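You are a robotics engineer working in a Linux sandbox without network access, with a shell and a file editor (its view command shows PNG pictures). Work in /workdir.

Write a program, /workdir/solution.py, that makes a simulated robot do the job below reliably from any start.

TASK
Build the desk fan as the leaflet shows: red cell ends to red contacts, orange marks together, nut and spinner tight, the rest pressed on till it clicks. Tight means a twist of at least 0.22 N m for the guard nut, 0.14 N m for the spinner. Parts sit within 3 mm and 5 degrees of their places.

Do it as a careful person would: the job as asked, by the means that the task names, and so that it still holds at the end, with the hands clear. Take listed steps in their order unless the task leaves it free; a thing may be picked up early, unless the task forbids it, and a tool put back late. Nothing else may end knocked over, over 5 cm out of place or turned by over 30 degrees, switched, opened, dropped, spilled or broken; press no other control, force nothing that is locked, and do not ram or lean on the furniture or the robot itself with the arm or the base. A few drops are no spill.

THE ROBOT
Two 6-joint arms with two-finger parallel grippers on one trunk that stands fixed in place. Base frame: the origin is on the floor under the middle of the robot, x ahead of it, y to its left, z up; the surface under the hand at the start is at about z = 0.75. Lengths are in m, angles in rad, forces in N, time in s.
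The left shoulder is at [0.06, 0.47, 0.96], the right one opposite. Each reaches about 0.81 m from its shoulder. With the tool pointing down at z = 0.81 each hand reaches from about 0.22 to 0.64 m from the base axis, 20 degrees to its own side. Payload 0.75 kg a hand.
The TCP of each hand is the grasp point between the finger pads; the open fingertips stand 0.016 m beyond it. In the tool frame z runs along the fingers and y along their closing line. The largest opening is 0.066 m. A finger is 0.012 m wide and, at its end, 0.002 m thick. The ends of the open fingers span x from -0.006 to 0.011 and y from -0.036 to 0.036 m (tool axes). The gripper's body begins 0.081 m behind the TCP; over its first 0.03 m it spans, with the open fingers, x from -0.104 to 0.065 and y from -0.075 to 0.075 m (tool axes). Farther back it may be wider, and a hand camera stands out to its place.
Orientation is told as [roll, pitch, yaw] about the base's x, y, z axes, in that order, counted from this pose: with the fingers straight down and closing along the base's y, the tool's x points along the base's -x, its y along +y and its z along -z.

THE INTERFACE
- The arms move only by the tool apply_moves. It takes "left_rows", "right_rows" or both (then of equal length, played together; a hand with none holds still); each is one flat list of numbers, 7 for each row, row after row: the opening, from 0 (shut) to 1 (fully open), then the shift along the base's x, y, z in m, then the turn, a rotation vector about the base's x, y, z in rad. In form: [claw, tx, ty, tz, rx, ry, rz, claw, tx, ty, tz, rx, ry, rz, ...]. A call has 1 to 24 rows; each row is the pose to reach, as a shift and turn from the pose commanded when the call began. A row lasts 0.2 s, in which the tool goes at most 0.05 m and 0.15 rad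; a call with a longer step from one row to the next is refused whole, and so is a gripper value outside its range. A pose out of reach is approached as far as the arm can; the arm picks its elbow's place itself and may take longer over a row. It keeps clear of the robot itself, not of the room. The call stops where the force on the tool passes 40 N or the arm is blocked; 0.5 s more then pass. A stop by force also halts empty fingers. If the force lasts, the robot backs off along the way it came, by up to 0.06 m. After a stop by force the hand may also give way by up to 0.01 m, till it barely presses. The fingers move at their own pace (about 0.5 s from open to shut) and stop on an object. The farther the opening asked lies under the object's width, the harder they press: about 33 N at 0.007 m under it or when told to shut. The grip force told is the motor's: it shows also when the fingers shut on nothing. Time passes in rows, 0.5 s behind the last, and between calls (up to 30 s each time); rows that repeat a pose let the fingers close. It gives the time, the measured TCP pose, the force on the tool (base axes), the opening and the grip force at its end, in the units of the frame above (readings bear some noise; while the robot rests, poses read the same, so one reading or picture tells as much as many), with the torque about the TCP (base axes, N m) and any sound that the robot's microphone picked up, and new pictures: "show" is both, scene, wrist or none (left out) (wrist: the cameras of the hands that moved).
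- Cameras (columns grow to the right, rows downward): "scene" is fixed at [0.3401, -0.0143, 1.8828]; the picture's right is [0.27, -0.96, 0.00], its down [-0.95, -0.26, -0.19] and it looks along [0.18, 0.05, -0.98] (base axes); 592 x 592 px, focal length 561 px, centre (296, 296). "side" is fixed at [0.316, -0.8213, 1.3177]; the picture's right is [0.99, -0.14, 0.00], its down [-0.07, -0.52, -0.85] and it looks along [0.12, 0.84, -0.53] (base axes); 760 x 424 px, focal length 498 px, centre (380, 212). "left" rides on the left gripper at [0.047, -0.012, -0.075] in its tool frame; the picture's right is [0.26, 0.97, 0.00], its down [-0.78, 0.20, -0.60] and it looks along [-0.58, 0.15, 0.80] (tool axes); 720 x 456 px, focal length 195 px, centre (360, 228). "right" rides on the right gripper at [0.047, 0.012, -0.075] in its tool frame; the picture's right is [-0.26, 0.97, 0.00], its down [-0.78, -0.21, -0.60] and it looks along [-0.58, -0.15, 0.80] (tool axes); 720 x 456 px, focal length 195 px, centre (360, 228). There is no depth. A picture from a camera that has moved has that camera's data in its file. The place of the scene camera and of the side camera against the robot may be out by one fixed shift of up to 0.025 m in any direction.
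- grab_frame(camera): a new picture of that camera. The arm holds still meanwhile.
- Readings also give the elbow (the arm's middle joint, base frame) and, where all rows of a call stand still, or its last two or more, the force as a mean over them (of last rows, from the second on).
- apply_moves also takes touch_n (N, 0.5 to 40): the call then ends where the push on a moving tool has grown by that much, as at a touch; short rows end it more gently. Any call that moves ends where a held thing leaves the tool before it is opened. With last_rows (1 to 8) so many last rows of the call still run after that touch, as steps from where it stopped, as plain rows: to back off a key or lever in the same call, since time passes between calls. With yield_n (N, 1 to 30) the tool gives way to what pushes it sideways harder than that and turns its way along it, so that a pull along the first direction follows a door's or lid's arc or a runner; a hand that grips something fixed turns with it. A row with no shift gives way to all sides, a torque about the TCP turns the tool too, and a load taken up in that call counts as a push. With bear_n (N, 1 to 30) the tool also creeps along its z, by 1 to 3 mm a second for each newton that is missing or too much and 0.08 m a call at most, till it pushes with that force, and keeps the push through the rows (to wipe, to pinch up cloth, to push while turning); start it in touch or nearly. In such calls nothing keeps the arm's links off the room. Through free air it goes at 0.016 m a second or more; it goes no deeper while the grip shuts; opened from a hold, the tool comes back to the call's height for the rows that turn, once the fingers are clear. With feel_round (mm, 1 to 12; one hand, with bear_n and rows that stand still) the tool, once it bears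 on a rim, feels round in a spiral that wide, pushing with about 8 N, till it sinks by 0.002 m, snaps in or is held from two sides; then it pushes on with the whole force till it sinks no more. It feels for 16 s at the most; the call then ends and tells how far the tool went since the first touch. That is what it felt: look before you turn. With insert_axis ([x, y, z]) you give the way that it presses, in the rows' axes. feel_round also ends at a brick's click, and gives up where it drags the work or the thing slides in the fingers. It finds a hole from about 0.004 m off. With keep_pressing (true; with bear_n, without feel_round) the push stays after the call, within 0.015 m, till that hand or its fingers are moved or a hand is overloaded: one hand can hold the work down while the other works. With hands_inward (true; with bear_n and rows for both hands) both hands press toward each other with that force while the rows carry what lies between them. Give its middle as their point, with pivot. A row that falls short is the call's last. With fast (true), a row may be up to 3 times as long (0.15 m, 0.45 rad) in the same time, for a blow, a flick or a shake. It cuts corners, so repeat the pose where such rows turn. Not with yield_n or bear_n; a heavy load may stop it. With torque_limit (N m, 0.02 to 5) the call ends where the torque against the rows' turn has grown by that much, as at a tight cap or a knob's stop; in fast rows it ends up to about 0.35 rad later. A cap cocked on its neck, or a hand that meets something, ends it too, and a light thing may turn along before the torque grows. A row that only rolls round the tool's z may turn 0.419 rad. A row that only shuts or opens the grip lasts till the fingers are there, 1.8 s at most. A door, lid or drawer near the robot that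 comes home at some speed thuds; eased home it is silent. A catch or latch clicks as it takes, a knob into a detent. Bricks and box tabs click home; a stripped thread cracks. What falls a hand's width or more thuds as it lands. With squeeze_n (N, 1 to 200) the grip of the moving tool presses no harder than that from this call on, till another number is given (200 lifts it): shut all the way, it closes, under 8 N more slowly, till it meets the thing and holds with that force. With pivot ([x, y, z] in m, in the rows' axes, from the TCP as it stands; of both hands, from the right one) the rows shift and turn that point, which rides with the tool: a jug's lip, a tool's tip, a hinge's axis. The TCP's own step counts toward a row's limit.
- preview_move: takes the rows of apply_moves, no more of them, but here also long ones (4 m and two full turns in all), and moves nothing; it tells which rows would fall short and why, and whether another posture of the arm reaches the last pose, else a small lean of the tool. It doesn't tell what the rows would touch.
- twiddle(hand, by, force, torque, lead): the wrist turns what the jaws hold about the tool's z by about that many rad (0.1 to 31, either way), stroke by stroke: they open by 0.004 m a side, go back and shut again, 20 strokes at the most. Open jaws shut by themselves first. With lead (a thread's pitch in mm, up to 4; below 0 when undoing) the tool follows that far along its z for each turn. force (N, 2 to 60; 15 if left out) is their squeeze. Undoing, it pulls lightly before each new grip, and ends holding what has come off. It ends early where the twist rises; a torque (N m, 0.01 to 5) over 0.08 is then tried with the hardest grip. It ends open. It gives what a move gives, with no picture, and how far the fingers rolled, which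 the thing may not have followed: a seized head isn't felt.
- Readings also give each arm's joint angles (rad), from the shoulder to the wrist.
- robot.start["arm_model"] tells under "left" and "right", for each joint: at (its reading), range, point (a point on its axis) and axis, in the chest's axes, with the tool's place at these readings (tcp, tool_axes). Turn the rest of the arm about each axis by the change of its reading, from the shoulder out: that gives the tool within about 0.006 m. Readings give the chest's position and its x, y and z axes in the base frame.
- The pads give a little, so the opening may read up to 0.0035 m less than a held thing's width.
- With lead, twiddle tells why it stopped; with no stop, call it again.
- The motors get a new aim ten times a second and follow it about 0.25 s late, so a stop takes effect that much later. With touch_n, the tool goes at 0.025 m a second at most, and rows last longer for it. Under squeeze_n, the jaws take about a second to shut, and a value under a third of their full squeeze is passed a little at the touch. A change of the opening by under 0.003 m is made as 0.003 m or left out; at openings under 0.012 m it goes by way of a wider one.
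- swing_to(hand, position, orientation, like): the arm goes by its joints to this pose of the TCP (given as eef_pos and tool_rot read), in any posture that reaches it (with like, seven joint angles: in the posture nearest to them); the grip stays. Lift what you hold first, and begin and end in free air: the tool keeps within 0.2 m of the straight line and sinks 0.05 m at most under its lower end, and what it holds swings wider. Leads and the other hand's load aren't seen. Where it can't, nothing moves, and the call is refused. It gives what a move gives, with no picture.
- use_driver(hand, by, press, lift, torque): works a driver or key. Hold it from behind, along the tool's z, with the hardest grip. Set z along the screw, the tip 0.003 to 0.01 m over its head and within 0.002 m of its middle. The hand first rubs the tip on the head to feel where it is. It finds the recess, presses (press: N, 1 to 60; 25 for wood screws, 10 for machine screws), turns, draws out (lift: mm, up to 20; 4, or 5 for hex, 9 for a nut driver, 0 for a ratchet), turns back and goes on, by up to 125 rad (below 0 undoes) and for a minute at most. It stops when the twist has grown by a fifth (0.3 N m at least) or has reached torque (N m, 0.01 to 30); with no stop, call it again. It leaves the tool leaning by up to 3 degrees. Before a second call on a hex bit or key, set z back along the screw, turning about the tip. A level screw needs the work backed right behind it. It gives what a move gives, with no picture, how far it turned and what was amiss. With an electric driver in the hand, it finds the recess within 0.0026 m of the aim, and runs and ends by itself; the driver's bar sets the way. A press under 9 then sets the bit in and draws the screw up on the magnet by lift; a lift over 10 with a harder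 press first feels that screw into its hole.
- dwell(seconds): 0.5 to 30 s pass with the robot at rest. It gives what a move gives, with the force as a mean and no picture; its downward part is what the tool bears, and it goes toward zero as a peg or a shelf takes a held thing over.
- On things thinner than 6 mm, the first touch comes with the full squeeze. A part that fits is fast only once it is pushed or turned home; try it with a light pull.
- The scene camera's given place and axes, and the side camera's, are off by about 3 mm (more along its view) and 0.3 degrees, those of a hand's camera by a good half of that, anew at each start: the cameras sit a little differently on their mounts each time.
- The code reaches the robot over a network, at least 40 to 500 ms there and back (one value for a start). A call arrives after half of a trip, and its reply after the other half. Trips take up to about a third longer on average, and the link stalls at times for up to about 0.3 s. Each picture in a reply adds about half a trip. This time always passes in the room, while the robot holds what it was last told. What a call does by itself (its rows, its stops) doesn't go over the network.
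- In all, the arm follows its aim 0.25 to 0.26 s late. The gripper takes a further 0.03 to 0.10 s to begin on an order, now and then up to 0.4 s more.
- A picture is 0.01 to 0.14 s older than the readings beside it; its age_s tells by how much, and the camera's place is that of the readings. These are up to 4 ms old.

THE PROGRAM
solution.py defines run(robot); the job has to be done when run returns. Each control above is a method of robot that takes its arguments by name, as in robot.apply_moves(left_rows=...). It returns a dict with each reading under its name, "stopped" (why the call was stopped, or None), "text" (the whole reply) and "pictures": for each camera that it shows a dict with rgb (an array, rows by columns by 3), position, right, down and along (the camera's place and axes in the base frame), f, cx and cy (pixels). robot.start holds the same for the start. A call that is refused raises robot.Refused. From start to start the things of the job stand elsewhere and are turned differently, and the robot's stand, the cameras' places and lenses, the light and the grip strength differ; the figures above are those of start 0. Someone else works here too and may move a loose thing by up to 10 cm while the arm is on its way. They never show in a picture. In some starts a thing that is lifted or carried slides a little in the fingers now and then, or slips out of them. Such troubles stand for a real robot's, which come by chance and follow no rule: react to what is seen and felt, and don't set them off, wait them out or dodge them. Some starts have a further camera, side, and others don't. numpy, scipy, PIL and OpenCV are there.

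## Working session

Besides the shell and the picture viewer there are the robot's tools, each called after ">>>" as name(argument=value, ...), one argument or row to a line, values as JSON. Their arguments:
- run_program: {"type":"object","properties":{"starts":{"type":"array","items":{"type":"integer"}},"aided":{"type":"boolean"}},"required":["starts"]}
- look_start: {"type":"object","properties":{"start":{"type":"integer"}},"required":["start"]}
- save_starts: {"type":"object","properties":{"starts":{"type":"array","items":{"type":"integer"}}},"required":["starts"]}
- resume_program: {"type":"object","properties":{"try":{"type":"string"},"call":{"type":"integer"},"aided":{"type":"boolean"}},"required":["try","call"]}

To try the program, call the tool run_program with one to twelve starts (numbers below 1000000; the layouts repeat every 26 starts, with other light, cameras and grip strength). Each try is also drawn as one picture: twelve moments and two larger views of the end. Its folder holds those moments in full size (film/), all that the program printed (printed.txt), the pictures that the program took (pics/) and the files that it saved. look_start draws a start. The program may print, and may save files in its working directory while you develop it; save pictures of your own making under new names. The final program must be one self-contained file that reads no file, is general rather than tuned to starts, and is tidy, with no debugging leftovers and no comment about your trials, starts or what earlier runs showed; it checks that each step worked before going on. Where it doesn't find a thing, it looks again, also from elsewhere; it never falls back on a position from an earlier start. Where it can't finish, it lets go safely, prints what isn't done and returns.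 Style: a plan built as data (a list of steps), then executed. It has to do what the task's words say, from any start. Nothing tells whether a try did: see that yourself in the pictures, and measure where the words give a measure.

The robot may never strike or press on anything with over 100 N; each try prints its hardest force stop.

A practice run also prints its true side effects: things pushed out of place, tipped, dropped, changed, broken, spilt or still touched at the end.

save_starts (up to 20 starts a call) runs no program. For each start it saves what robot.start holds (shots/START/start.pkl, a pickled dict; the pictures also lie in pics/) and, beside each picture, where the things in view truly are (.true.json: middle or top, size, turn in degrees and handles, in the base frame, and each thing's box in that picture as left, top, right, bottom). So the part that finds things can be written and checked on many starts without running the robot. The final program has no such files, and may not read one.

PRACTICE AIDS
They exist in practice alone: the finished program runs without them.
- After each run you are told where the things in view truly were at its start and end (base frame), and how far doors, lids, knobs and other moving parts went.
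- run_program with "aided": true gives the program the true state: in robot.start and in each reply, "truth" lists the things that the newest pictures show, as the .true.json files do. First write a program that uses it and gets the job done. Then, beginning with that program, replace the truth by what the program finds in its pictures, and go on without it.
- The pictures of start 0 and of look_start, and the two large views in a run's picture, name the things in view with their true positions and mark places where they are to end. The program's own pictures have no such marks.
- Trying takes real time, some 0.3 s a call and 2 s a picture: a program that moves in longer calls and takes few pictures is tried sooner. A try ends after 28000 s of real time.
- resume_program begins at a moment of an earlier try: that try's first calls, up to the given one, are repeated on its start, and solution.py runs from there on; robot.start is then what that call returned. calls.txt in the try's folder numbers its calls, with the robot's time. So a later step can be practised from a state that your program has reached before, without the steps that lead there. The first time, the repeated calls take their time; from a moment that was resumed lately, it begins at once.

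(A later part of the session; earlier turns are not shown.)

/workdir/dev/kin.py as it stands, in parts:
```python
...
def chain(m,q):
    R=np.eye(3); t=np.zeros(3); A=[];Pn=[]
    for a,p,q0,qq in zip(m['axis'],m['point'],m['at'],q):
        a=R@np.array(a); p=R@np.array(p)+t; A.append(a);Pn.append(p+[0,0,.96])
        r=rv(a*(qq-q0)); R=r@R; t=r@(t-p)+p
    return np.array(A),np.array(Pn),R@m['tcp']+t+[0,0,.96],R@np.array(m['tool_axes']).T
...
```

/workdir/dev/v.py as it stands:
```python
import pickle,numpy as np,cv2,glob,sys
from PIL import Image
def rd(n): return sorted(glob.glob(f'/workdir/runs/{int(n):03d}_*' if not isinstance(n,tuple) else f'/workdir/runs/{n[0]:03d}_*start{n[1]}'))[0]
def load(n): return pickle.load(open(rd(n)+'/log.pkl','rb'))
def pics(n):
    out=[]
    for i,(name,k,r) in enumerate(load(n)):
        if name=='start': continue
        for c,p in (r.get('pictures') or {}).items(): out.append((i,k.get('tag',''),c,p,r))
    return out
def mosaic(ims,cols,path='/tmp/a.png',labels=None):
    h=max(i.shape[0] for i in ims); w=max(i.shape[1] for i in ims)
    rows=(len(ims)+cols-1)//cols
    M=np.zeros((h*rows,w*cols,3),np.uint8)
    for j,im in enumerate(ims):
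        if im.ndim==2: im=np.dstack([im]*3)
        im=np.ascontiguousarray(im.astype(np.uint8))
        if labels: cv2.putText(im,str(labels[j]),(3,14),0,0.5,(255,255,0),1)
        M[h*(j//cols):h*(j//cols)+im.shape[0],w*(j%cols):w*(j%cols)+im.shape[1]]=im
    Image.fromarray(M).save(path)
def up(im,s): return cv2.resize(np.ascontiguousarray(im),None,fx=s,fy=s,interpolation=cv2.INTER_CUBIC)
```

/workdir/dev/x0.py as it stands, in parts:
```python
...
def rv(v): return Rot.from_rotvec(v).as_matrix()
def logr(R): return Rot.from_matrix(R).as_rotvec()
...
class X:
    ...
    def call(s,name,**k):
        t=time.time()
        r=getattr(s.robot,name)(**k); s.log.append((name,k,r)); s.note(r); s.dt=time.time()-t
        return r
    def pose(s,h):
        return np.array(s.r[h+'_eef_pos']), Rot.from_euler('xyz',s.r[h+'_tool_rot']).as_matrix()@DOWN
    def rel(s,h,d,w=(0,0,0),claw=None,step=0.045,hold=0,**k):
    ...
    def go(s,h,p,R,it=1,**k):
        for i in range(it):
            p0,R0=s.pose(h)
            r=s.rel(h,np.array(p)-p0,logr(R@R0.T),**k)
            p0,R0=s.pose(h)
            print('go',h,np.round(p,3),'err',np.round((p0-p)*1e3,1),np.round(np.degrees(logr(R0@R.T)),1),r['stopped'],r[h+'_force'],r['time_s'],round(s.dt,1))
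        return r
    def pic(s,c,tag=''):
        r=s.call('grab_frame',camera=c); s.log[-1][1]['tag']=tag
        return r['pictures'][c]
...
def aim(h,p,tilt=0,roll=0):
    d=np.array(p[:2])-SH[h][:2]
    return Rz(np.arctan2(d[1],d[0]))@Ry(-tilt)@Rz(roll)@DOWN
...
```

```bash
cd /workdir/dev; cat > t6.py <<'E'
from kin import *
np.set_printoptions(precision=2,suppress=True,linewidth=200)
DOWN=np.diag([-1.,1,-1]); ix=[0,1,3,4,5,6]
def ik(m,p,R,q):
    q=np.array(q)
    for _ in range(8):
        A,Pn,t,Rr=chain(m,q); J=np.c_[np.cross(A,t-Pn),A].T[:,ix]
        q[ix]+=np.linalg.solve(J.T@J+1e-6*np.eye(6),J.T@np.r_[p-t,logr(R@Rr.T)])
    return q[ix],J
if __name__=='__main__':
  for run in((5,8),(5,24)):
    L=load(run); s=L[0][2]
    for h in('left','right'):
        m=s['arm_model'][h]; p=np.array(s[h+'_eef_pos']); R=Rot.from_euler('xyz',s[h+'_tool_rot']).as_matrix()@DOWN; qp=np.array(s[h+'_joint angles'])[ix]
        rows=[]
        for n,k,r in L[1:]:
            if h+'_rows' not in k: continue
            d=k[h+'_rows'][-6:]; p=p+d[:3]; R=rv(d[3:])@R
            qc,_=ik(m,p,R,r[h+'_joint angles']); q,J=ik(m,np.array(r[h+'_eef_pos']),Rot.from_euler('xyz',r[h+'_tool_rot']).as_matrix()@DOWN,r[h+'_joint angles'])
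            tau=-J.T@np.r_[r[h+'_force'],r[h+'_ft_torque']]
            rows.append((q-qp,qc-q,tau)); qp=q
            if run==(5,8) and h=='right' and len(rows)<26: print(np.degrees(rows[-1][0]).round(0),np.degrees(qc-q),tau,(p-r[h+'_eef_pos'])*1e3)
        rows=np.array(rows)
        print(run,h)
        for j in range(6):
            up_=rows[:,0,j]>0.03; dn=rows[:,0,j]<-0.03
            print(j,[f'{np.degrees(np.median(rows[k,1,j])):.2f}+-{np.degrees(np.std(rows[k,1,j])):.2f} tau {np.median(rows[k,2,j]):.2f}+-{np.std(rows[k,2,j]):.2f}' for k in(up_,dn)])
E
python3 t6.py
```

```text
(5, 8) left
0 ['20.31+-10.31 tau 0.20+-0.20', '0.10+-7.53 tau -0.30+-0.42']
1 ['20.06+-42.45 tau 1.08+-0.77', '9.71+-114.10 tau -1.26+-0.93']
2 ['0.48+-13.30 tau 1.33+-0.70', '3.17+-198.18 tau -1.57+-0.87']
3 ['40.56+-1139.87 tau -0.03+-0.15', '-44.55+-658.67 tau 0.13+-0.12']
4 ['-2.25+-39.10 tau 0.08+-0.85', '-2.58+-103.15 tau -0.00+-0.99']
5 ['-2.47+-798.99 tau -0.02+-0.03', '-132.84+-1267.34 tau 0.01+-0.04']
[-47. -26.  31.   0.  -6. -40.] [ 0.45 -0.21  0.94 -0.51 -0.9   0.6 ] [-0.05  0.2   2.8   0.04  1.28  0.03] [-0.6  0.2 -4. ]
[-0. -0.  0.  0. -0. -0.] [ 0.82 -0.17  0.77 -0.8  -0.77  0.74] [-0.08  0.09  2.9  -0.    1.37 -0.01] [-0.3  0.7 -3.3]
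[ 53.  34.  -7.  -1. -27.   1.] [ 0.49  0.81 -0.77 -0.91 -0.49  0.74] [-0.1  -0.76 -3.62  0.08 -2.07  0.05] [ 3.5  4.2 -1.9]
[  0.  10.   4.  -0. -15.   0.] [ 0.45  1.2  -0.72 -1.1  -0.12  0.92] [-0.36  1.88  1.97 -0.02  0.41  0.08] [ 1.5  1.9 -5.4]
[-0. -8. -4.  0. 14. -0.] [ 0.5  -0.01 -1.64 -0.92  0.4   0.67] [ 0.17 -2.34 -1.71  0.18  0.09  0.02] [5.6 6.5 7.6]
[ -1.  -0.  -4.   2.   4. -88.] [ 0.33 -0.81  0.44 -0.81 -1.79  0.5 ] [ 0.23 -1.47 -2.65  0.14 -0.89 -0.  ] [3.4 2.8 3.4]
[  1.   6.   7.  -2. -16.   1.] [ 0.66  0.31  1.36 -1.6  -2.55  1.66] [ 0.01  1.65  1.58 -0.11  0.23 -0.04] [-1.1 -0.5 -7.4]
[ 0. -6. -3. -0. 11.  0.] [ 0.59 -1.23  0.13 -1.17 -1.52  1.07] [ 0.29 -2.83 -2.09 -0.05  0.05 -0.07] [3.9 4.7 7.9]
[ -0.  -1.  -3.   2.   4. -70.] [-0.37 -1.61  0.93  0.51 -2.69 -0.67] [ 0.14 -2.28 -1.7   0.24  0.17  0.06] [4.8 3.1 6.8]
[ 0.  0.  4. -2. -8.  1.] [ 0.1  -0.02  1.38  0.09 -2.86  0.  ] [ 0.35  1.52  1.58 -0.02  0.26 -0.06] [ 0.3  1.6 -5.8]
[ 0. -0. -0. -0.  2.  0.] [ 0.02 -1.38  0.36  0.26 -2.05 -0.11] [ 0.24 -1.98 -0.95 -0.03  0.46 -0.05] [4.1 5.3 8. ]
[  0.   0.  -1.   0.   1. -20.] [  -0.82    0.57   -4.72    2.18    6.   -101.11] [ 0.14 -2.56 -2.16  0.21 -0.03  0.03] [ 3.7  5.6 18.3]
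[ 0. -0. -0. -0. -0.  0.] [  1.13   8.48   0.62  -2.81  -7.05 164.5 ] [-0.28 -1.49 -0.24 -0.26  0.41 -0.05] [  4.3   4.2 -61.2]
[ 0. -1. -1. -0.  1.  0.] [  1.13   7.93   0.75  -2.63  -6.69 164.35] [ 0.1  -2.52 -1.73 -0.06  0.23 -0.04] [  4.1   4.5 -58. ]
[  0. -19.  22.  -0.  -5. 175.] [ -1.86   6.97   8.84   4.53 -20.6  156.33] [ 0.02  0.05  3.29 -0.06  1.95 -0.04] [  1.46   1.12 -68.2 ]
[ -0.  14.  11.   1. -29.  -1.] [ -1.88  15.69   2.54  30.38 -21.46 129.97] [-0.02  1.55  1.87  0.17  0.45  0.11] [  1.32   0.84 -75.2 ]
[  0. -15.  -5.  -0.  22.   1.] [ -2.     8.74   7.03   5.95 -21.01 154.66] [ 0.21 -1.8  -1.58  0.18  0.13  0.03] [  5.72   4.54 -63.5 ]
[-24.  -4.   5.  38.  -9. -79.] [ -3.42  14.57   5.3   29.1   -7.7  126.7 ] [-0.19  0.79  0.75 -0.08  0.23  0.1 ] [  0.89   1.13 -72.3 ]
[  0.  23.   7.  43. -16. -49.] [ -3.4   19.97  -2.4   31.64   7.68 123.73] [ 0.28  1.03  1.51 -0.19 -0.14  0.05] [ -0.13  -0.97 -73.9 ]
[ -0. -21.  -4. -42.  15.  49.] [ -3.28  14.5    3.99  29.82  -7.45 125.38] [-0.27 -1.82 -2.14  0.26 -0.17 -0.06] [  5.57   2.13 -65.3 ]
[ 47.  -1.  -2. -77.   2. 159.] [  1.05  12.78   6.89 -33.78 -13.66 199.63] [ 0.68 -0.57 -3.28 -0.65 -1.37 -0.11] [  2.26   5.75 -68.7 ]
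[  1.  20.   5. -34. -16.  41.] [  0.76  21.76   0.67 -54.96   6.31 220.74] [ 0.18  1.27  1.41  0.21 -0.4  -0.06] [  0.05   0.87 -84.3 ]
[ -0. -17.  -4.  32.  13. -38.] [  0.78  14.57   6.86 -43.58 -13.42 209.94] [ 0.55 -2.07 -2.2  -0.16 -0.19  0.07] [  2.25   6.07 -73.5 ]
[-19. -12.  16. -50. -33.  17.] [ 2264.98    34.65    65.98   -60.47    29.29 -2551.78] [-0.56  0.64  3.37  0.02  0.24 -0.07] [ 17.25 -20.98 -76.7 ]
[-0. -0.  0. -4. -0.  2.] [-1903.81   -62.79   -77.28   510.83  -907.47  1005.92] [-0.44  0.57  2.7  -0.07  0.14 -0.15] [  32.45  -47.73 -196.5 ]
(5, 8) right
0 ['2.78+-2239.06 tau 0.41+-0.50', '-10.69+-1702.52 tau -0.05+-0.28']
1 ['36.61+-2458.73 tau 1.27+-1.52', '25.02+-685.81 tau -1.42+-1.33']
2 ['-0.72+-1108.78 tau 2.18+-0.98', '-0.77+-3487.21 tau -2.26+-1.20']
3 ['20.85+-3676.54 tau -0.04+-0.18', '-16.20+-3488.62 tau -0.02+-0.27']
4 ['-2.69+-617.90 tau -0.56+-0.90', '-1.73+-1347.79 tau 0.31+-1.20']
5 ['56.21+-4002.34 tau -0.06+-0.06', '-0.67+-5196.83 tau 0.04+-0.07']
(5, 24) left
0 ['9.05+-8765.57 tau 0.01+-0.49', '-0.52+-2588.67 tau -0.49+-0.62']
1 ['0.84+-2685.51 tau 1.78+-1.59', '-1.05+-5173.89 tau -2.61+-1.40']
2 ['1.45+-3390.31 tau 2.05+-1.33', '7.35+-2302.62 tau -1.87+-1.21']
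3 ['-28.92+-8848.39 tau 0.05+-0.19', '-1713.60+-12442.40 tau 0.12+-0.13']
4 ['0.48+-6875.72 tau -0.12+-1.41', '-1.91+-5676.39 tau 0.32+-1.50']
5 ['-0.21+-12594.03 tau -0.04+-0.07', '-200.13+-13502.30 tau 0.06+-0.04']
(5, 24) right
0 ['0.71+-86.95 tau 0.29+-0.41', '-1.93+-805.79 tau 0.20+-0.41']
1 ['55.29+-273.82 tau 1.53+-1.07', '41.08+-948.97 tau -2.12+-1.27']
2 ['-3.91+-152.27 tau 1.95+-1.28', '0.65+-463.40 tau -2.01+-0.84']
3 ['-6.39+-2866.45 tau -0.19+-0.18', '-1.28+-2945.40 tau -0.00+-0.21']
4 ['-16.47+-220.05 tau 0.00+-0.78', '-22.50+-479.72 tau 0.38+-1.00']
5 ['94.42+-3354.09 tau -0.08+-0.03', '13.00+-2097.64 tau 0.03+-0.06']
```

```bash
cd /workdir/dev; python3 -c "
from v import *
for run in (4,(5,8),(5,24)):
  L=load(run); base=set(L[0][2])
  for i,(n,k,r) in enumerate(L[1:]):
    if n!='apply_moves': continue
    ex={a:b for a,b in r.items() if a not in base and 'allow a turn' not in a}
    if ex or r['stopped']: print(run,i,r['stopped'],str(ex)[:330])
" | head -24
```

```text
(5, 8) 4 None {'left_mean force': [5.96, 0.08, 0.68], 'right_mean force': [8.3, -0.5, 5.22]}
(5, 8) 17 None {'right hand out of reach, approached as far as the arm can': 'row 3 (row 3: joint 6 at its end (1 is at the shoulder); short by 0.001 m and 0.07 rad)'}
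(5, 8) 18 None {'right hand out of reach, approached as far as the arm can': 'row 1 (row 1: joint 6 at its end (1 is at the shoulder); short by 0.006 m and 0.122 rad)'}
(5, 8) 30 None {'right hand out of reach, approached as far as the arm can': "row 3 (row 3: the arm would meet the robot's body; short by 0.011 m and 0.0 rad)"}
(5, 8) 33 None {'right hand out of reach, approached as far as the arm can': "row 4 (row 4: the arm can't take that pose from this posture; short by 0.005 m and 0.052 rad)"}
(5, 8) 34 None {'right hand out of reach, approached as far as the arm can': "row 1 (row 1: the arm can't take that pose from this posture; short by 0.04 m and 0.105 rad)"}
(5, 8) 36 None {'left_mean force': [2.08, -0.04, 0.07], 'right_mean force': [2.94, 6.73, 1.38]}
(5, 8) 38 None {'right hand out of reach, approached as far as the arm can': "row 2 (row 2: the arm would meet the robot's body; short by 0.019 m and 0.0 rad)"}
(5, 8) 41 None {'left_mean force': [1.66, -0.11, 0.19], 'right_mean force': [1.84, -0.92, -6.08]}
(5, 8) 54 None {'right hand out of reach, approached as far as the arm can': 'row 3 (row 3: joint 6 at its end (1 is at the shoulder); short by 0.001 m and 0.07 rad)'}
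(5, 8) 55 None {'right hand out of reach, approached as far as the arm can': 'row 1 (row 1: joint 6 at its end (1 is at the shoulder); short by 0.005 m and 0.122 rad)'}
(5, 8) 78 None {'left_mean force': [0.63, 0.29, -0.23], 'right_mean force': [-0.97, 1.37, -7.43]}
(5, 8) 79 None {'right hand out of reach, approached as far as the arm can': 'row 5 (row 5: joint 4 at its end (1 is at the shoulder); short by 0.036 m and 0.14 rad)'}
(5, 8) 80 None {'right hand out of reach, approached as far as the arm can': 'row 2 (row 2: joint 4 at its end (1 is at the shoulder); short by 0.027 m and 0.087 rad)'}
(5, 8) 83 None {'right hand out of reach, approached as far as the arm can': 'row 1 (row 1: joint 4, 6 at its end (1 is at the shoulder); short by 0.004 m and 0.07 rad)'}
(5, 8) 84 None {'right hand out of reach, approached as far as the arm can': 'row 1 (row 1: joint 4, 6 at its end (1 is at the shoulder); short by 0.01 m and 0.122 rad)'}
(5, 8) 87 None {'right hand out of reach, approached as far as the arm can': 'row 1 (row 1: joint 4, 6 at its end (1 is at the shoulder); short by 0.005 m and 0.14 rad)'}
(5, 8) 88 None {'right hand out of reach, approached as far as the arm can': 'row 1 (row 1: joint 4, 6 at its end (1 is at the shoulder); short by 0.004 m and 0.14 rad)'}
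(5, 8) 92 None {'right hand out of reach, approached as far as the arm can': 'row 1 (row 1: joint 4 at its end (1 is at the shoulder); short by 0.036 m and 0.07 rad)'}
(5, 8) 94 None {'left_mean force': [0.63, -0.08, -0.03], 'right_mean force': [-16.36, -1.89, -1.82]}
(5, 8) 95 None {'right hand out of reach, approached as far as the arm can': 'row 8 (row 8: joint 4 at its end (1 is at the shoulder); short by 0.004 m and 0.087 rad)'}
(5, 8) 96 None {'right hand out of reach, approached as far as the arm can': 'row 3 (row 3: joint 4 at its end (1 is at the shoulder); short by 0.008 m and 0.07 rad)'}
(5, 8) 99 None {'right hand out of reach, approached as far as the arm can': 'row 1 (row 1: joint 4 at its end (1 is at the shoulder); short by 0.005 m and 0.07 rad)'}
(5, 8) 100 None {'right hand out of reach, approached as far as the arm can': 'row 1 (row 1: joint 4 at its end (1 is at the shoulder); short by 0.009 m and 0.07 rad)'}Traceback (most recent call last):
  File "<string>", line 8, in <module>
    if ex or r['stopped']: print(run,i,r['stopped'],str(ex)[:330])
                           ~~~~~^^^^^^^^^^^^^^^^^^^^^^^^^^^^^^^^^^
BrokenPipeError: [Errno 32] Broken pipe
```

```bash
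cd /workdir; cat > dev/e3.py <<'E'
def main(x):
    np.set_printoptions(precision=1,suppress=True,linewidth=200)
    h='right'; p=np.array([0.36,-0.03,0.85]); R=aim(h,p)
    q=np.array([0.3,0.5,1.05]); x.go('left',q,aim('left',q))
    x.go(h,p,R)
    base=set(x.robot.start); cum=np.zeros(3); p0,R0=x.pose(h)
    def show(t,r):
        p1,R1=x.pose(h); ex={a:b for a,b in r.items() if a not in base and 'allow a turn' not in a and 'mean force' not in a}
        print(t,'cmd',cum*1e3,'pos',(p1-p0)*1e3,np.degrees(logr(R1@R0.T)),r[h+'_force'],r[h+'_ft_torque'],r['time_s'],r['stopped'] or '',ex or '')
    def mv(d,**k):
        nonlocal cum
        cum=cum+np.array(d)*1e-3; show('mv',x.rel(h,np.array(d)*1e-3,**k))
    def dither(amp,n,vec):
        rows=[]
        for i in range(n): rows+=[x.claw[h],*(np.array(vec)*amp*1e-3*(1-i/n)*(-1)**i),0,0,0]
        rows+=[x.claw[h],0,0,0,0,0,0]
        show('di',x.call('apply_moves',right_rows=[float(v) for v in rows]))
    for i in range(2): mv([0,0,0])
    show('dwell',x.call('dwell',seconds=3))
    for i in range(5): mv([.6,.8,0])
    for i in range(7): mv([-.6,-.8,0])
    for i in range(4): mv([.8,-.6,0])
    for i in range(5): mv([-.8,.6,0])
    for i in range(5): mv([0,0,-2])
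    for i in range(6): mv([0,0,2])
    dither(10,8,[0,0,1])
    mv([0,0,-20]); mv([0,0,20]); dither(10,8,[0,0,1])
    mv([0,0,20]); mv([0,0,-20]); dither(10,8,[0,0,1])
    mv([0,0,-30],claw=0); mv([0,0,-30],step=0.004); mv([0,0,-40],touch_n=6,step=0.003); mv([0,0,0])
    for i in range(4): mv([0,0,-5]); x.pic(h,'press')
    mv([0,0,30]); mv([0,0,10]); x.pic(h,'press')
    mv([0,0,0],hold=8,bear_n=10); mv([0,0,0]);mv([0,0,0],hold=8,bear_n=25,keep_pressing=True); x.pic(h,'press'); show('dwell',x.call('dwell',seconds=1)); mv([0,0,0]); mv([0,0,20])
    mv([0,0,0],hold=2,bear_n=15,feel_round=4); mv([0,0,30])
E
cat dev/x0.py dev/e3.py > solution.py
```

```text
(no output)
```

>>> run_program(
  starts=[24],
)

```text
start 24: the program ran to its end; ended at 102 s after 68 calls; force stops 0; side effects: none; picture: runs/006_start24/film.png
truly, at the start (base frame, m): desk fan base middle [0.464, -0.05, 0.763], turned -90.0 degrees; deep guard middle [0.545, 0.115, 0.772], turned -90.0 degrees; propeller middle [0.636, -0.406, 0.761], turned 97.0 degrees; battery cell middle [0.289, 0.067, 0.759], turned -170.0 degrees; battery cell middle [0.328, -0.128, 0.759], turned -40.0 degrees; base lid middle [0.553, 0.359, 0.763], turned 19.0 degrees; speed wheel middle [0.291, 0.345, 0.759], turned 29.0 degrees; column middle [0.424, -0.418, 0.793], turned -81.0 degrees; motor pod middle [0.378, -0.238, 0.8], turned 15.0 degrees; guard nut middle [0.479, -0.331, 0.758], turned 93.0 degrees; spinner middle [0.471, -0.515, 0.758], turned 168.0 degrees; domed guard middle [0.597, -0.225, 0.771], turned -85.0 degrees; hub cap middle [0.478, 0.227, 0.759], turned 143.0 degrees; cell rest middle [0.413, 0.195, 0.754], turned -90.0 degrees; cell rest middle [0.413,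 0.09, 0.754], turned -90.0 degrees
truly, at the end (base frame, m): desk fan base middle [0.464, -0.05, 0.763], turned -90.0 degrees; deep guard middle [0.545, 0.115, 0.772], turned -90.0 degrees; propeller middle [0.636, -0.406, 0.761], turned 97.0 degrees; battery cell middle [0.289, 0.067, 0.759], turned -170.0 degrees; battery cell middle [0.328, -0.128, 0.759], turned -40.0 degrees; base lid middle [0.553, 0.359, 0.763], turned 19.0 degrees; speed wheel middle [0.291, 0.345, 0.759], turned 29.0 degrees; column middle [0.424, -0.418, 0.793], turned -81.0 degrees; motor pod middle [0.378, -0.238, 0.8], turned 15.0 degrees; guard nut middle [0.479, -0.331, 0.758], turned 93.0 degrees; spinner middle [0.471, -0.515, 0.758], turned 168.0 degrees; domed guard middle [0.597, -0.225, 0.771], turned -85.0 degrees; hub cap middle [0.478, 0.227, 0.759], turned 143.0 degrees; cell rest middle [0.413, 0.09, 0.754], turned -90.0 degrees; cell rest middle [0.413, 0.195, 0.754], turned -90.0 degrees; desk fan leaflet middle [0.805, -0.034, 0.883], turned -91.0 degrees
3  
mv cmd [ -2.  -1. -28.] pos [ -0.1   3.3 -26.6] [ 0.7 -0.5  0.2] [3.5, 5.5, 2.7] [-0.21, 0.22, -0.03] 56.8  
mv cmd [ -2.  -1. -58.] pos [  0.5   3.4 -53. ] [ 0.9 -0.8  0.1] [2.3, 3.0, 4.9] [-0.23, 0.17, -0.01] 59.2  
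mv cmd [ -2.  -1. -98.] pos [  0.1   2.8 -85.2] [ 0.7 -0.6  0. ] [0.6, 2.9, -1.9] [0.32, -0.19, -0.03] 62.7 stopped in row 13 (right hand): the force on the tool changed by as much as was asked; the commanded pose now lies on the row's line, as far along as the tool got {'stopped in row 13 (right hand)': "the force on the tool changed by as much as was asked; the commanded pose now lies on the row's line, as far along as the tool got"}
mv cmd [ -2.  -1. -98.] pos [ -1.4   0.1 -85.1] [-0.  -0.1  0.3] [-2.9, -3.8, -0.7] [0.26, -0.15, -0.07] 63.7  
mv cmd [  -2.   -1. -103.] pos [ -1.2   0.6 -85.1] [ 0.2 -0.3  0.3] [-4.4, -8.1, 4.0] [-0.26, 0.19, -0.01] 64.7  
mv cmd [  -2.   -1. -108.] pos [ -1.1   1.2 -85.4] [ 0.3 -0.3  0.3] [-4.9, -8.2, 11.1] [-0.28, 0.31, -0.05] 66.2  
mv cmd [  -2.   -1. -113.] pos [ -0.9   1.3 -85.4] [ 0.2 -0.4  0.3] [-9.7, -15.6, 19.9] [-0.38, 0.37, -0.06] 67.7  
mv cmd [  -2.   -1. -118.] pos [ -0.8   1.3 -85.5] [ 0.2 -0.4  0.3] [-13.0, -19.1, 25.9] [-0.43, 0.34, -0.05] 69.1  
mv cmd [ -2.  -1. -88.] pos [ -3.7  -2.1 -85.3] [-0.9  0.5  0.4] [2.6, 2.2, -6.0] [0.23, -0.18, -0.01] 70.7  
mv cmd [ -2.  -1. -78.] pos [ -5.1  -3.9 -79.1] [-1.3  0.7  0.4] [0.6, 0.8, -7.1] [0.23, -0.13, -0.01] 71.7  
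mv cmd [ -2.  -1. -78.] pos [ -0.9   1.9 -85.5] [ 0.1 -0.3  0.3] [-12.3, -18.4, 19.0] [-0.12, 0.12, -0.06] 74.9  
mv cmd [ -2.  -1. -78.] pos [ -0.9   1.9 -85.5] [ 0.1 -0.3  0.3] [-12.4, -17.9, 19.3] [-0.03, 0.01, -0.02] 75.9  
mv cmd [ -2.  -1. -78.] pos [ -0.7   1.9 -85.5] [ 0.1 -0.3  0.3] [-9.6, -14.9, 27.6] [-0.39, 0.24, -0.01] 78.5  {'right_still pressing with': 25}
dwell cmd [ -2.  -1. -78.] pos [ -0.7   1.9 -85.5] [ 0.1 -0.3  0.3] [-9.9, -15.4, 27.7] [-0.42, 0.27, -0.05] 80.8  {'right_still pressing with': 25}
mv cmd [ -2.  -1. -78.] pos [ -0.7   1.9 -85.5] [ 0.1 -0.3  0.3] [-10.1, -16.4, 27.5] [-0.41, 0.29, -0.01] 81.8  
mv cmd [ -2.  -1. -58.] pos [ -2.1   1.7 -85.3] [-0.1 -0.2  0.4] [-5.8, -9.2, 0.8] [0.24, -0.15, -0.02] 82.8  
mv cmd [ -2.  -1. -58.] pos [ -2.    1.8 -85.3] [ 0.4 -0.4 -0.4] [-6.1, -10.4, 12.9] [-0.25, 0.28, 0.03] 100.7  {'the right tool went since the first touch': [0.0002, -0.0002, 0.0001]}
mv cmd [ -2.  -1. -28.] pos [ -5.8  -3.1 -79.8] [-1.1  0.6 -0.1] [1.4, 1.1, -7.7] [0.28, -0.08, -0.08] 101.8
```

```bash
cd /workdir; cat runs/006*/printed.txt | tr -s ' '
```

```text
go left [0.3 0.5 1.1] err [ 1.5 -1.3 4. ] [-0.7 -0.3 0.2] None [9.0, 1.5, 3.0] 2.3 1.9
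go right [ 0.4 -0. 0.8] err [-1.8 -5.5 0.1] [ 0.1 1.4 -0.4] None [-9.6, -14.8, 1.3] 4.5 2.7
mv cmd [0. 0. 0.] pos [ 0.7 1.2 -0.1] [ 0.1 -0.1 0.1] [-10.4, -14.3, 1.2] [-0.16, 0.03, 0.02] 5.5 
mv cmd [0. 0. 0.] pos [ 0.8 1.4 -0.1] [ 0.1 -0.1 0.1] [-8.8, -13.7, 0.6] [-0.15, -0.01, 0.0] 6.5 
dwell cmd [0. 0. 0.] pos [1. 2. 0.1] [ 0.2 -0.2 0.1] [-7.2, -9.9, 1.3] [-0.11, -0.04, 0.03] 10.4 
mv cmd [0.6 0.8 0. ] pos [1.4 2.7 0.1] [ 0.3 -0.2 0.1] [-11.1, -15.8, -0.2] [0.17, -0.24, 0.01] 11.4 
mv cmd [1.2 1.6 0. ] pos [2.1 3.8 0.2] [ 0.5 -0.2 0.1] [-10.6, -15.7, -0.3] [0.19, -0.26, 0.02] 12.4 
mv cmd [1.8 2.4 0. ] pos [2.8 4.8 0.3] [ 0.5 -0.2 0.2] [-11.9, -16.4, 0.0] [0.19, -0.21, 0.03] 13.4 
mv cmd [2.4 3.2 0. ] pos [ 3.3 5.5 -0.6] [ 0.4 -0.1 0.2] [-10.7, -15.8, -0.3] [0.22, -0.2, 0.02] 14.4 
mv cmd [3. 4. 0.] pos [3.8 6.1 0. ] [ 0.4 -0.1 0.2] [-11.1, -17.2, 0.1] [0.2, -0.24, 0.0] 15.4 
mv cmd [2.4 3.2 0. ] pos [3.9 6.2 0. ] [ 0.4 -0.1 0.2] [-2.9, -4.5, 1.0] [-0.07, -0.02, 0.01] 16.4 
mv cmd [1.8 2.4 0. ] pos [ 4. 6.3 -0.1] [ 0.4 -0.1 0.2] [4.6, 5.7, 2.4] [-0.35, 0.13, -0.06] 17.5 
mv cmd [1.2 1.6 0. ] pos [ 3.3 5.8 -1.6] [ 0.3 -0.1 0.2] [6.4, 8.0, 2.6] [-0.28, 0.13, -0.01] 18.5 
mv cmd [0.6 0.8 0. ] pos [ 3.2 5.6 -1.9] [ 0.3 -0.1 0.2] [7.0, 8.7, 1.1] [-0.27, 0.11, 0.03] 19.6 
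mv cmd [0. 0. 0.] pos [ 2.5 4.2 -4.5] [0.2 0. 0.2] [8.5, 10.9, 1.5] [-0.27, 0.09, 0.02] 20.7 
mv cmd [-0.6 -0.8 0. ] pos [ 1.3 2.6 -7.1] [-0.1 0.2 0.2] [10.7, 13.9, -0.4] [-0.28, 0.12, 0.0] 21.7 
mv cmd [-1.2 -1.6 0. ] pos [ 0.2 1.4 -8.8] [-0.3 0.3 0.1] [11.0, 15.7, -1.3] [-0.31, 0.1, 0.0] 22.7 
mv cmd [-0.4 -2.2 0. ] pos [ 0.1 1.3 -8.8] [-0.3 0.3 0.2] [7.8, 11.9, -1.8] [-0.19, 0.03, -0.02] 23.8 
mv cmd [ 0.4 -2.8 0. ] pos [ 0.1 1.3 -8.7] [-0.3 0.3 0.3] [8.5, 12.6, -2.0] [-0.16, 0.04, 0.0] 24.8 
mv cmd [ 1.2 -3.4 0. ] pos [ 0.2 1.1 -8.6] [-0.3 0.3 0.3] [8.4, 13.8, -2.3] [-0.14, 0.22, -0.06] 25.8 
mv cmd [ 2. -4. 0.] pos [ 0.7 0.9 -8.5] [-0.3 0.3 0.3] [7.8, 12.6, -1.5] [-0.11, 0.21, -0.05] 27.0 
mv cmd [ 1.2 -3.4 0. ] pos [ 0.7 0.8 -8.4] [-0.3 0.3 0.3] [7.6, 11.8, -2.0] [-0.08, 0.17, -0.08] 28.0 
mv cmd [ 0.4 -2.8 0. ] pos [ 0.7 0.8 -8.3] [-0.3 0.3 0.3] [7.8, 11.3, -1.8] [-0.06, 0.12, -0.03] 29.1 
mv cmd [-0.4 -2.2 0. ] pos [ 0.7 0.7 -8.2] [-0.3 0.3 0.3] [7.7, 10.9, -1.5] [-0.2, 0.27, -0.01] 30.1 
mv cmd [-1.2 -1.6 0. ] pos [ 0.4 0.9 -8.2] [-0.3 0.3 0.3] [6.1, 9.1, -3.3] [0.02, 0.1, -0.01] 31.2 
mv cmd [-2. -1. 0.] pos [-0.9 1.8 -8.3] [-0.3 0.2 0.3] [6.4, 9.4, -1.4] [-0.14, 0.22, 0.0] 32.2 
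mv cmd [-2. -1. -2.] pos [-0.6 2.7 -8. ] [-0.2 0.1 0.3] [8.4, 11.1, -0.1] [-0.22, 0.22, 0.01] 33.2 
mv cmd [-2. -1. -4.] pos [-0.5 2.5 -8.7] [-0. -0. 0.3] [7.9, 12.5, 0.8] [-0.17, 0.26, -0.02] 34.3 
mv cmd [-2. -1. -6.] pos [-0.2 2.9 -8.8] [ 0.1 -0.1 0.3] [7.3, 10.3, 0.9] [-0.23, 0.23, -0.01] 35.3 
mv cmd [-2. -1. -8.] pos [ -0.2 2.8 -10.4] [ 0.1 -0.1 0.3] [7.7, 9.0, 0.6] [-0.21, 0.19, 0.0] 36.3 
mv cmd [ -2. -1. -10.] pos [ -0.4 2.7 -11.2] [ 0.2 -0.2 0.3] [6.8, 8.7, 1.5] [-0.23, 0.24, 0.0] 37.4 
mv cmd [-2. -1. -8.] pos [ -0.5 2.7 -11.2] [ 0.2 -0.2 0.3] [-1.4, -2.0, -0.2] [0.24, -0.11, -0.03] 38.4 
mv cmd [-2. -1. -6.] pos [ -0.8 2. -11.3] [ 0.1 -0.1 0.3] [-2.1, -3.2, -2.2] [0.28, -0.14, 0.01] 39.4 
mv cmd [-2. -1. -4.] pos [ -1.5 1.4 -11. ] [-0.1 0.1 0.3] [-0.8, -2.2, -1.6] [0.24, -0.11, 0.02] 40.4 
mv cmd [-2. -1. -2.] pos [ -1.9 0.9 -10.8] [-0.4 0.3 0.3] [-0.3, -2.1, -4.4] [0.31, -0.14, -0.02] 41.3 
mv cmd [-2. -1. 0.] pos [ -2.1 0.7 -10.5] [-0.4 0.3 0.3] [-0.1, -0.8, -4.6] [0.26, -0.14, 0.01] 42.3 
mv cmd [-2. -1. 2.] pos [ -2.8 -0.2 -10.2] [-0.7 0.5 0.4] [-2.2, -3.6, -5.2] [0.3, -0.1, -0.02] 43.4 
di cmd [-2. -1. 2.] pos [-2.4 0.6 -8.4] [-0.5 0.4 0.4] [5.8, 8.8, -4.1] [-0.02, 0.02, 0.0] 46.0 
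mv cmd [ -2. -1. -18.] pos [ -0.1 3.1 -13.3] [ 0.7 -0.5 0.3] [3.0, 3.7, 4.0] [-0.17, 0.18, 0.02] 47.0 
mv cmd [-2. -1. 2.] pos [ -3.2 -0.6 -10.4] [-0.8 0.5 0.4] [-1.1, -3.0, -6.4] [0.24, -0.09, 0.0] 48.0 
di cmd [-2. -1. 2.] pos [-2.2 1. -7. ] [-0.6 0.3 0.4] [4.1, 7.2, -2.3] [-0.17, 0.18, 0.03] 50.6 
mv cmd [-2. -1. 22.] pos [-3.4 -0.7 4.8] [-1.1 0.7 0.4] [1.9, 1.0, -6.5] [0.28, -0.08, -0.04] 51.6 
mv cmd [-2. -1. 2.] pos [-0.4 3.6 2.2] [ 0.4 -0.3 0.3] [4.6, 7.9, 2.2] [-0.19, 0.18, -0.01] 52.6 
di cmd [-2. -1. 2.] pos [-0.8 2.9 1. ] [ 0.3 -0.2 0.3] [-3.2, -5.2, 0.3] [0.05, 0.01, -0.02] 55.3 
mv cmd [ -2. -1. -28.] pos [ -0.1 3.3 -26.6] [ 0.7 -0.5 0.2] [3.5, 5.5, 2.7] [-0.21, 0.22, -0.03] 56.8 
mv cmd [ -2. -1. -58.] pos [ 0.5 3.4 -53. ] [ 0.9 -0.8 0.1] [2.3, 3.0, 4.9] [-0.23, 0.17, -0.01] 59.2 
mv cmd [ -2. -1. -98.] pos [ 0.1 2.8 -85.2] [ 0.7 -0.6 0. ] [0.6, 2.9, -1.9] [0.32, -0.19, -0.03] 62.7 stopped in row 13 (right hand): the force on the tool changed by as much as was asked; the commanded pose now lies on the row's line, as far along as the tool got {'stopped in row 13 (right hand)': "the force on the tool changed by as much as was asked; the commanded pose now lies on the row's line, as far along as the tool got"}
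mv cmd [ -2. -1. -98.] pos [ -1.4 0.1 -85.1] [-0. -0.1 0.3] [-2.9, -3.8, -0.7] [0.26, -0.15, -0.07] 63.7 
mv cmd [ -2. -1. -103.] pos [ -1.2 0.6 -85.1] [ 0.2 -0.3 0.3] [-4.4, -8.1, 4.0] [-0.26, 0.19, -0.01] 64.7 
mv cmd [ -2. -1. -108.] pos [ -1.1 1.2 -85.4] [ 0.3 -0.3 0.3] [-4.9, -8.2, 11.1] [-0.28, 0.31, -0.05] 66.2 
mv cmd [ -2. -1. -113.] pos [ -0.9 1.3 -85.4] [ 0.2 -0.4 0.3] [-9.7, -15.6, 19.9] [-0.38, 0.37, -0.06] 67.7 
mv cmd [ -2. -1. -118.] pos [ -0.8 1.3 -85.5] [ 0.2 -0.4 0.3] [-13.0, -19.1, 25.9] [-0.43, 0.34, -0.05] 69.1 
mv cmd [ -2. -1. -88.] pos [ -3.7 -2.1 -85.3] [-0.9 0.5 0.4] [2.6, 2.2, -6.0] [0.23, -0.18, -0.01] 70.7 
mv cmd [ -2. -1. -78.] pos [ -5.1 -3.9 -79.1] [-1.3 0.7 0.4] [0.6, 0.8, -7.1] [0.23, -0.13, -0.01] 71.7 
mv cmd [ -2. -1. -78.] pos [ -0.9 1.9 -85.5] [ 0.1 -0.3 0.3] [-12.3, -18.4, 19.0] [-0.12, 0.12, -0.06] 74.9 
mv cmd [ -2. -1. -78.] pos [ -0.9 1.9 -85.5] [ 0.1 -0.3 0.3] [-12.4, -17.9, 19.3] [-0.03, 0.01, -0.02] 75.9 
mv cmd [ -2. -1. -78.] pos [ -0.7 1.9 -85.5] [ 0.1 -0.3 0.3] [-9.6, -14.9, 27.6] [-0.39, 0.24, -0.01] 78.5 {'right_still pressing with': 25}
dwell cmd [ -2. -1. -78.] pos [ -0.7 1.9 -85.5] [ 0.1 -0.3 0.3] [-9.9, -15.4, 27.7] [-0.42, 0.27, -0.05] 80.8 {'right_still pressing with': 25}
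mv cmd [ -2. -1. -78.] pos [ -0.7 1.9 -85.5] [ 0.1 -0.3 0.3] [-10.1, -16.4, 27.5] [-0.41, 0.29, -0.01] 81.8 
mv cmd [ -2. -1. -58.] pos [ -2.1 1.7 -85.3] [-0.1 -0.2 0.4] [-5.8, -9.2, 0.8] [0.24, -0.15, -0.02] 82.8 
mv cmd [ -2. -1. -58.] pos [ -2. 1.8 -85.3] [ 0.4 -0.4 -0.4] [-6.1, -10.4, 12.9] [-0.25, 0.28, 0.03] 100.7 {'the right tool went since the first touch': [0.0002, -0.0002, 0.0001]}
mv cmd [ -2. -1. -28.] pos [ -5.8 -3.1 -79.8] [-1.1 0.6 -0.1] [1.4, 1.1, -7.7] [0.28, -0.08, -0.08] 101.8 
```

```bash
cd /workdir/dev; cat > t7.py <<'E'
from t6 import *
for run,h,nmax in((6,'right',47),(4,'right',99),(4,'left',99)):
    L=load(run); s=L[0][2]
    m=s['arm_model'][h]; p=np.array(s[h+'_eef_pos']); R=Rot.from_euler('xyz',s[h+'_tool_rot']).as_matrix()@DOWN; qp=np.array(s[h+'_joint angles'])[ix]
    rows=[]
    for n,k,r in L[1:nmax]:
        if h+'_rows' not in k: continue
        d=k[h+'_rows'][-6:]; p=p+d[:3]; R=rv(d[3:])@R
        qc,_=ik(m,p,R,r[h+'_joint angles']); q,J=ik(m,np.array(r[h+'_eef_pos']),Rot.from_euler('xyz',r[h+'_tool_rot']).as_matrix()@DOWN,r[h+'_joint angles'])
        tau=-J.T@np.r_[r[h+'_force'],r[h+'_ft_torque']]
        rows.append((q-qp,qc-q,tau)); qp=q
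        if run==6 and (len(rows)<17 or len(rows)>24): print(str(np.degrees(rows[-1][0]).round(2)).replace('  ',' '),str(np.degrees(qc-q)).replace('  ',' '),str(tau).replace('  ',' '))
    rows=np.array(rows)
    for j in range(6):
        a=np.polyfit(rows[:,2,j],rows[:,1,j],1); print(j,'K',round(1/a[0],1),'off',np.degrees(a[1]).round(2),'res',np.degrees(np.std(rows[:,1,j]-np.polyval(a,rows[:,2,j]))).round(2),end=' | ')
    print()
E
python3 t7.py
```

```text
[ 2.19 20.83 -8.05  1.26 -13.1 -53.23] [ 0.58 0.8 -1.4 -1.14 -0.15 0.5 ] [ 0.24 -1.57 -5.12 0.2 -3.84 -0.01]
[ 0.01 0.18 -0.31 -0.  -0.03 -0.1 ] [ 0.56 0.62 -1.09 -1.14 -0.12 0.6 ] [-0.28 -1.46 -4.99 0.02 -3.68 0.02]
[ 0.  0.05 -0.09 -0.  0.04 0. ] [ 0.56 0.57 -1.  -1.14 -0.16 0.6 ] [ 0.26 -1.59 -4.71 0.23 -3.37 -0. ]
[ 0.03 0.12 -0.26 0.  -0.09 0.02] [ 0.53 0.68 -1.15 -1.14 0.12 0.57] [-0.13 -1.95 -5.42 0.11 -3.58 0.02]
[-0.04 0.19 -0.38 0.12 0.07 -0.07] [ 0.56 0.71 -1.19 -1.26 0.24 0.63] [ 0.05 -1.93 -5.29 0.19 -3.48 0.03]
[-0.  0.27 -0.51 -0.  0.25 -0.11] [ 0.56 0.67 -1.1 -1.26 0.19 0.74] [-0.32 -1.94 -5.6  0.03 -3.77 0.04]
[-0.  0.34 -0.46 -0.  0.23 0.01] [ 0.55 0.55 -1.06 -1.26 0.15 0.73] [ 0.04 -1.97 -5.31 0.12 -3.52 0.03]
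[-0.01 0.13 -0.37 -0.  0.24 -0. ] [ 0.56 0.65 -1.12 -1.25 0.12 0.73] [ 0.3 -1.89 -5.56 0.25 -3.79 0.01]
[-0.  0.03 -0.06 -0.  0.03 -0. ] [ 0.56 0.39 -0.63 -1.25 -0.11 0.73] [ 0.07 -0.1 -1.3  0.1 -1.12 0.01]
[-0.  0.04 -0.05 -0.  0.01 -0. ] [ 0.57 0.12 -0.16 -1.25 -0.32 0.74] [ 0.37 1.73 2.43 0.15 1.1 -0.07]
[ 0.03 0.01 0.28 0.  -0.18 0.03] [ 0.54 -0.11 -0.02 -1.25 -0.34 0.72] [ 0.42 2.22 3.39 0.15 1.74 -0.02]
[-0.  -0.03 0.11 0.  -0.08 -0.01] [ 0.55 -0.31 0.29 -1.25 -0.45 0.73] [0.43 1.55 3.26 0.2 1.94 0.02]
[-0.02 -0.03 0.57 0.  -0.37 -0.03] [ 0.58 -0.51 0.13 -1.26 -0.27 0.76] [0.43 2.1 4.19 0.2 2.48 0.01]
[ 0.01 0.01 0.5 -0.  -0.17 0. ] [ 0.58 -0.74 0.04 -1.25 -0.29 0.76] [ 0.51 1.54 4.76 0.19 3.21 -0.01]
[ 0.02 -0.1  0.53 0.  -0.26 0.13] [ 0.56 -0.86 -0.08 -1.26 -0.22 0.64] [ 0.11 1.28 5.02 0.07 3.52 -0.01]
[ 0.  -0.03 0.05 -0.  -0.02 -0.11] [ 0.45 -0.84 -0.11 -1.26 -0.2  0.64] [-0.13 0.56 3.55 -0.02 2.68 -0.03]
[ 0.03 0.04 -0.15 0.  -0.07 0.03] [ 0.47 -0.65 0.1 -1.14 -0.43 0.74] [0.36 1.28 3.79 0.04 2.47 0. ]
[-0.02 -0.15 0.41 0.01 -0.5  0.02] [ 0.49 -0.36 -0.18 -1.14 -0.21 0.72] [-0.25 1.89 4.34 -0.26 2.66 -0.02]
[-0.  -0.01 0.04 0.  -0.2 -0.06] [ 0.5 -0.2 -0.1 -1.14 -0.29 0.78] [ 0.13 1.65 3.7 -0.05 2.2 -0.02]
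[-0.01 0.1  0.13 0.  -0.23 -0.01] [ 0.5 -0.16 -0.1 -1.15 -0.33 0.79] [ 0.69 1.45 3.41 0.17 2.07 -0.01]
[ 0.01 -0.07 0.29 0.  -0.34 0. ] [ 0.49 0.06 -0.27 -1.15 -0.26 0.79] [ 0.38 1.8  3.41 0.04 1.88 -0.01]
[ 0.01 -0.01 0.02 0.  -0.01 0.01] [ 0.48 -0.08 -0.41 -1.15 0.02 0.78] [ 0.01 -0.14 -0.53 -0.05 -0.23 -0.02]
[-0.02 -0.02 0.07 -0.  0.13 -0.01] [ 0.5 -0.2 -0.6 -1.15 0.16 0.79] [ 0.03 -1.32 -1.46 -0.01 -0.45 0.02]
[ 0.03 0.  -0.06 -0.  0.34 0.09] [ 0.47 -0.35 -0.67 -1.14 0.1  0.7 ] [ 0.28 -0.86 -0.87 0.09 -0.19 0.03]
[ 0.01 0.06 -0.16 -0.  0.38 0.01] [ 0.47 -0.56 -0.65 -1.14 -0.01 0.69] [ 0.51 -2.21 -1.46 0.14 -0.03 -0.01]
[ 0.01 -0.04 0.01 -0.  0.08 0.01] [ 0.46 -0.66 -0.8 -1.14 0.19 0.68] [ 0.18 -2.21 -1.2  0.06 0.17 0.02]
[ 0.01 -0.05 0.04 -0.01 0.3 -0.1 ] [ 0.45 -0.75 -0.97 -1.13 0.17 0.78] [ 0.13 -2.93 -2.4 -0.02 -0.51 -0.01]
[ 0.01 -0.08 -0.23 0.  0.13 0.02] [ 0.44 -0.68 -0.75 -1.13 0.04 0.77] [-0.08 -0.94 1.97 -0.05 2.1 -0. ]
[-0.05 -0.02 1.03 0.03 -2.49 -0. ] [ 0.49 0.84 -0.53 -1.16 -0.2  0.76] [0.19 2.46 2.33 0.  0.71 0.01]
[ 0.05 0.08 -0.72 -0.03 2.42 -0. ] [ 0.44 -0.74 -1.05 -1.13 0.11 0.77] [ 0.41 -3.48 -2.45 0.12 -0.33 0.01]
[ 0.03 -0.07 -0.57 -0.06 0.35 0.06] [ 0.41 -0.67 -0.48 -1.07 -0.24 0.71] [-0.38 -0.49 1.56 -0.18 1.42 0.03]
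[-0.02 -0.77 -0.93 0.04 2.38 0.02] [ 0.43 -1.21 -1.13 -1.11 0.26 0.7 ] [ 0.57 -2.93 -0.99 0.11 0.7 -0.03]
[-0.01 -0.08 0.65 0.03 -2.4  0.05] [ 0.44 0.18 -0.2 -1.14 -0.22 0.64] [-0.33 1.89 3.02 -0.2  1.56 -0.02]
[-0.01 -0.  0.25 0.  -0.13 -0.01] [ 0.44 0.18 -0.45 -1.14 -0.09 0.65] [ 0.17 -0.47 -1.66 0.03 -1.18 -0.02]
[-0.04 1.98 1.88 0.04 -4.26 -0.03] [ 0.48 0.51 -0.59 -1.17 0.13 0.67] [-0.08 2.02 2.48 -0.14 1.  -0.04]
[-0.  2.15 1.36 -0.09 -3.92 0.01] [ 0.49 1.06 -0.91 -1.08 0.31 0.65] [ 0.12 2.93 2.29 -0.  0.48 -0.02]
0 K 469.3 off 0.47 res 0.08 | 1 K 13507.9 off -0.19 res 0.62 | 2 K 491.3 off -0.56 res 0.2 | 3 K -2285.5 off -1.19 res 0.06 | 4 K -1061.2 off -0.08 res 0.16 | 5 K 48.9 off 0.7 res 0.08 | 
0 K 142.3 off 0.33 res 0.32 | 1 K 208.5 off 0.35 res 0.69 | 2 K 379.0 off -0.74 res 0.57 | 3 K -285.7 off -1.55 res 3.02 | 4 K -756.3 off 0.05 res 0.65 | 5 K 19.6 off 1.47 res 3.11 | 
0 K 233.4 off 0.33 res 0.16 | 1 K 162.5 off 0.17 res 0.78 | 2 K 220.1 off -0.38 res 0.77 | 3 K 70.9 off -1.21 res 0.61 | 4 K -381.3 off -0.17 res 0.61 | 5 K 15.8 off 1.14 res 0.71 | 
```

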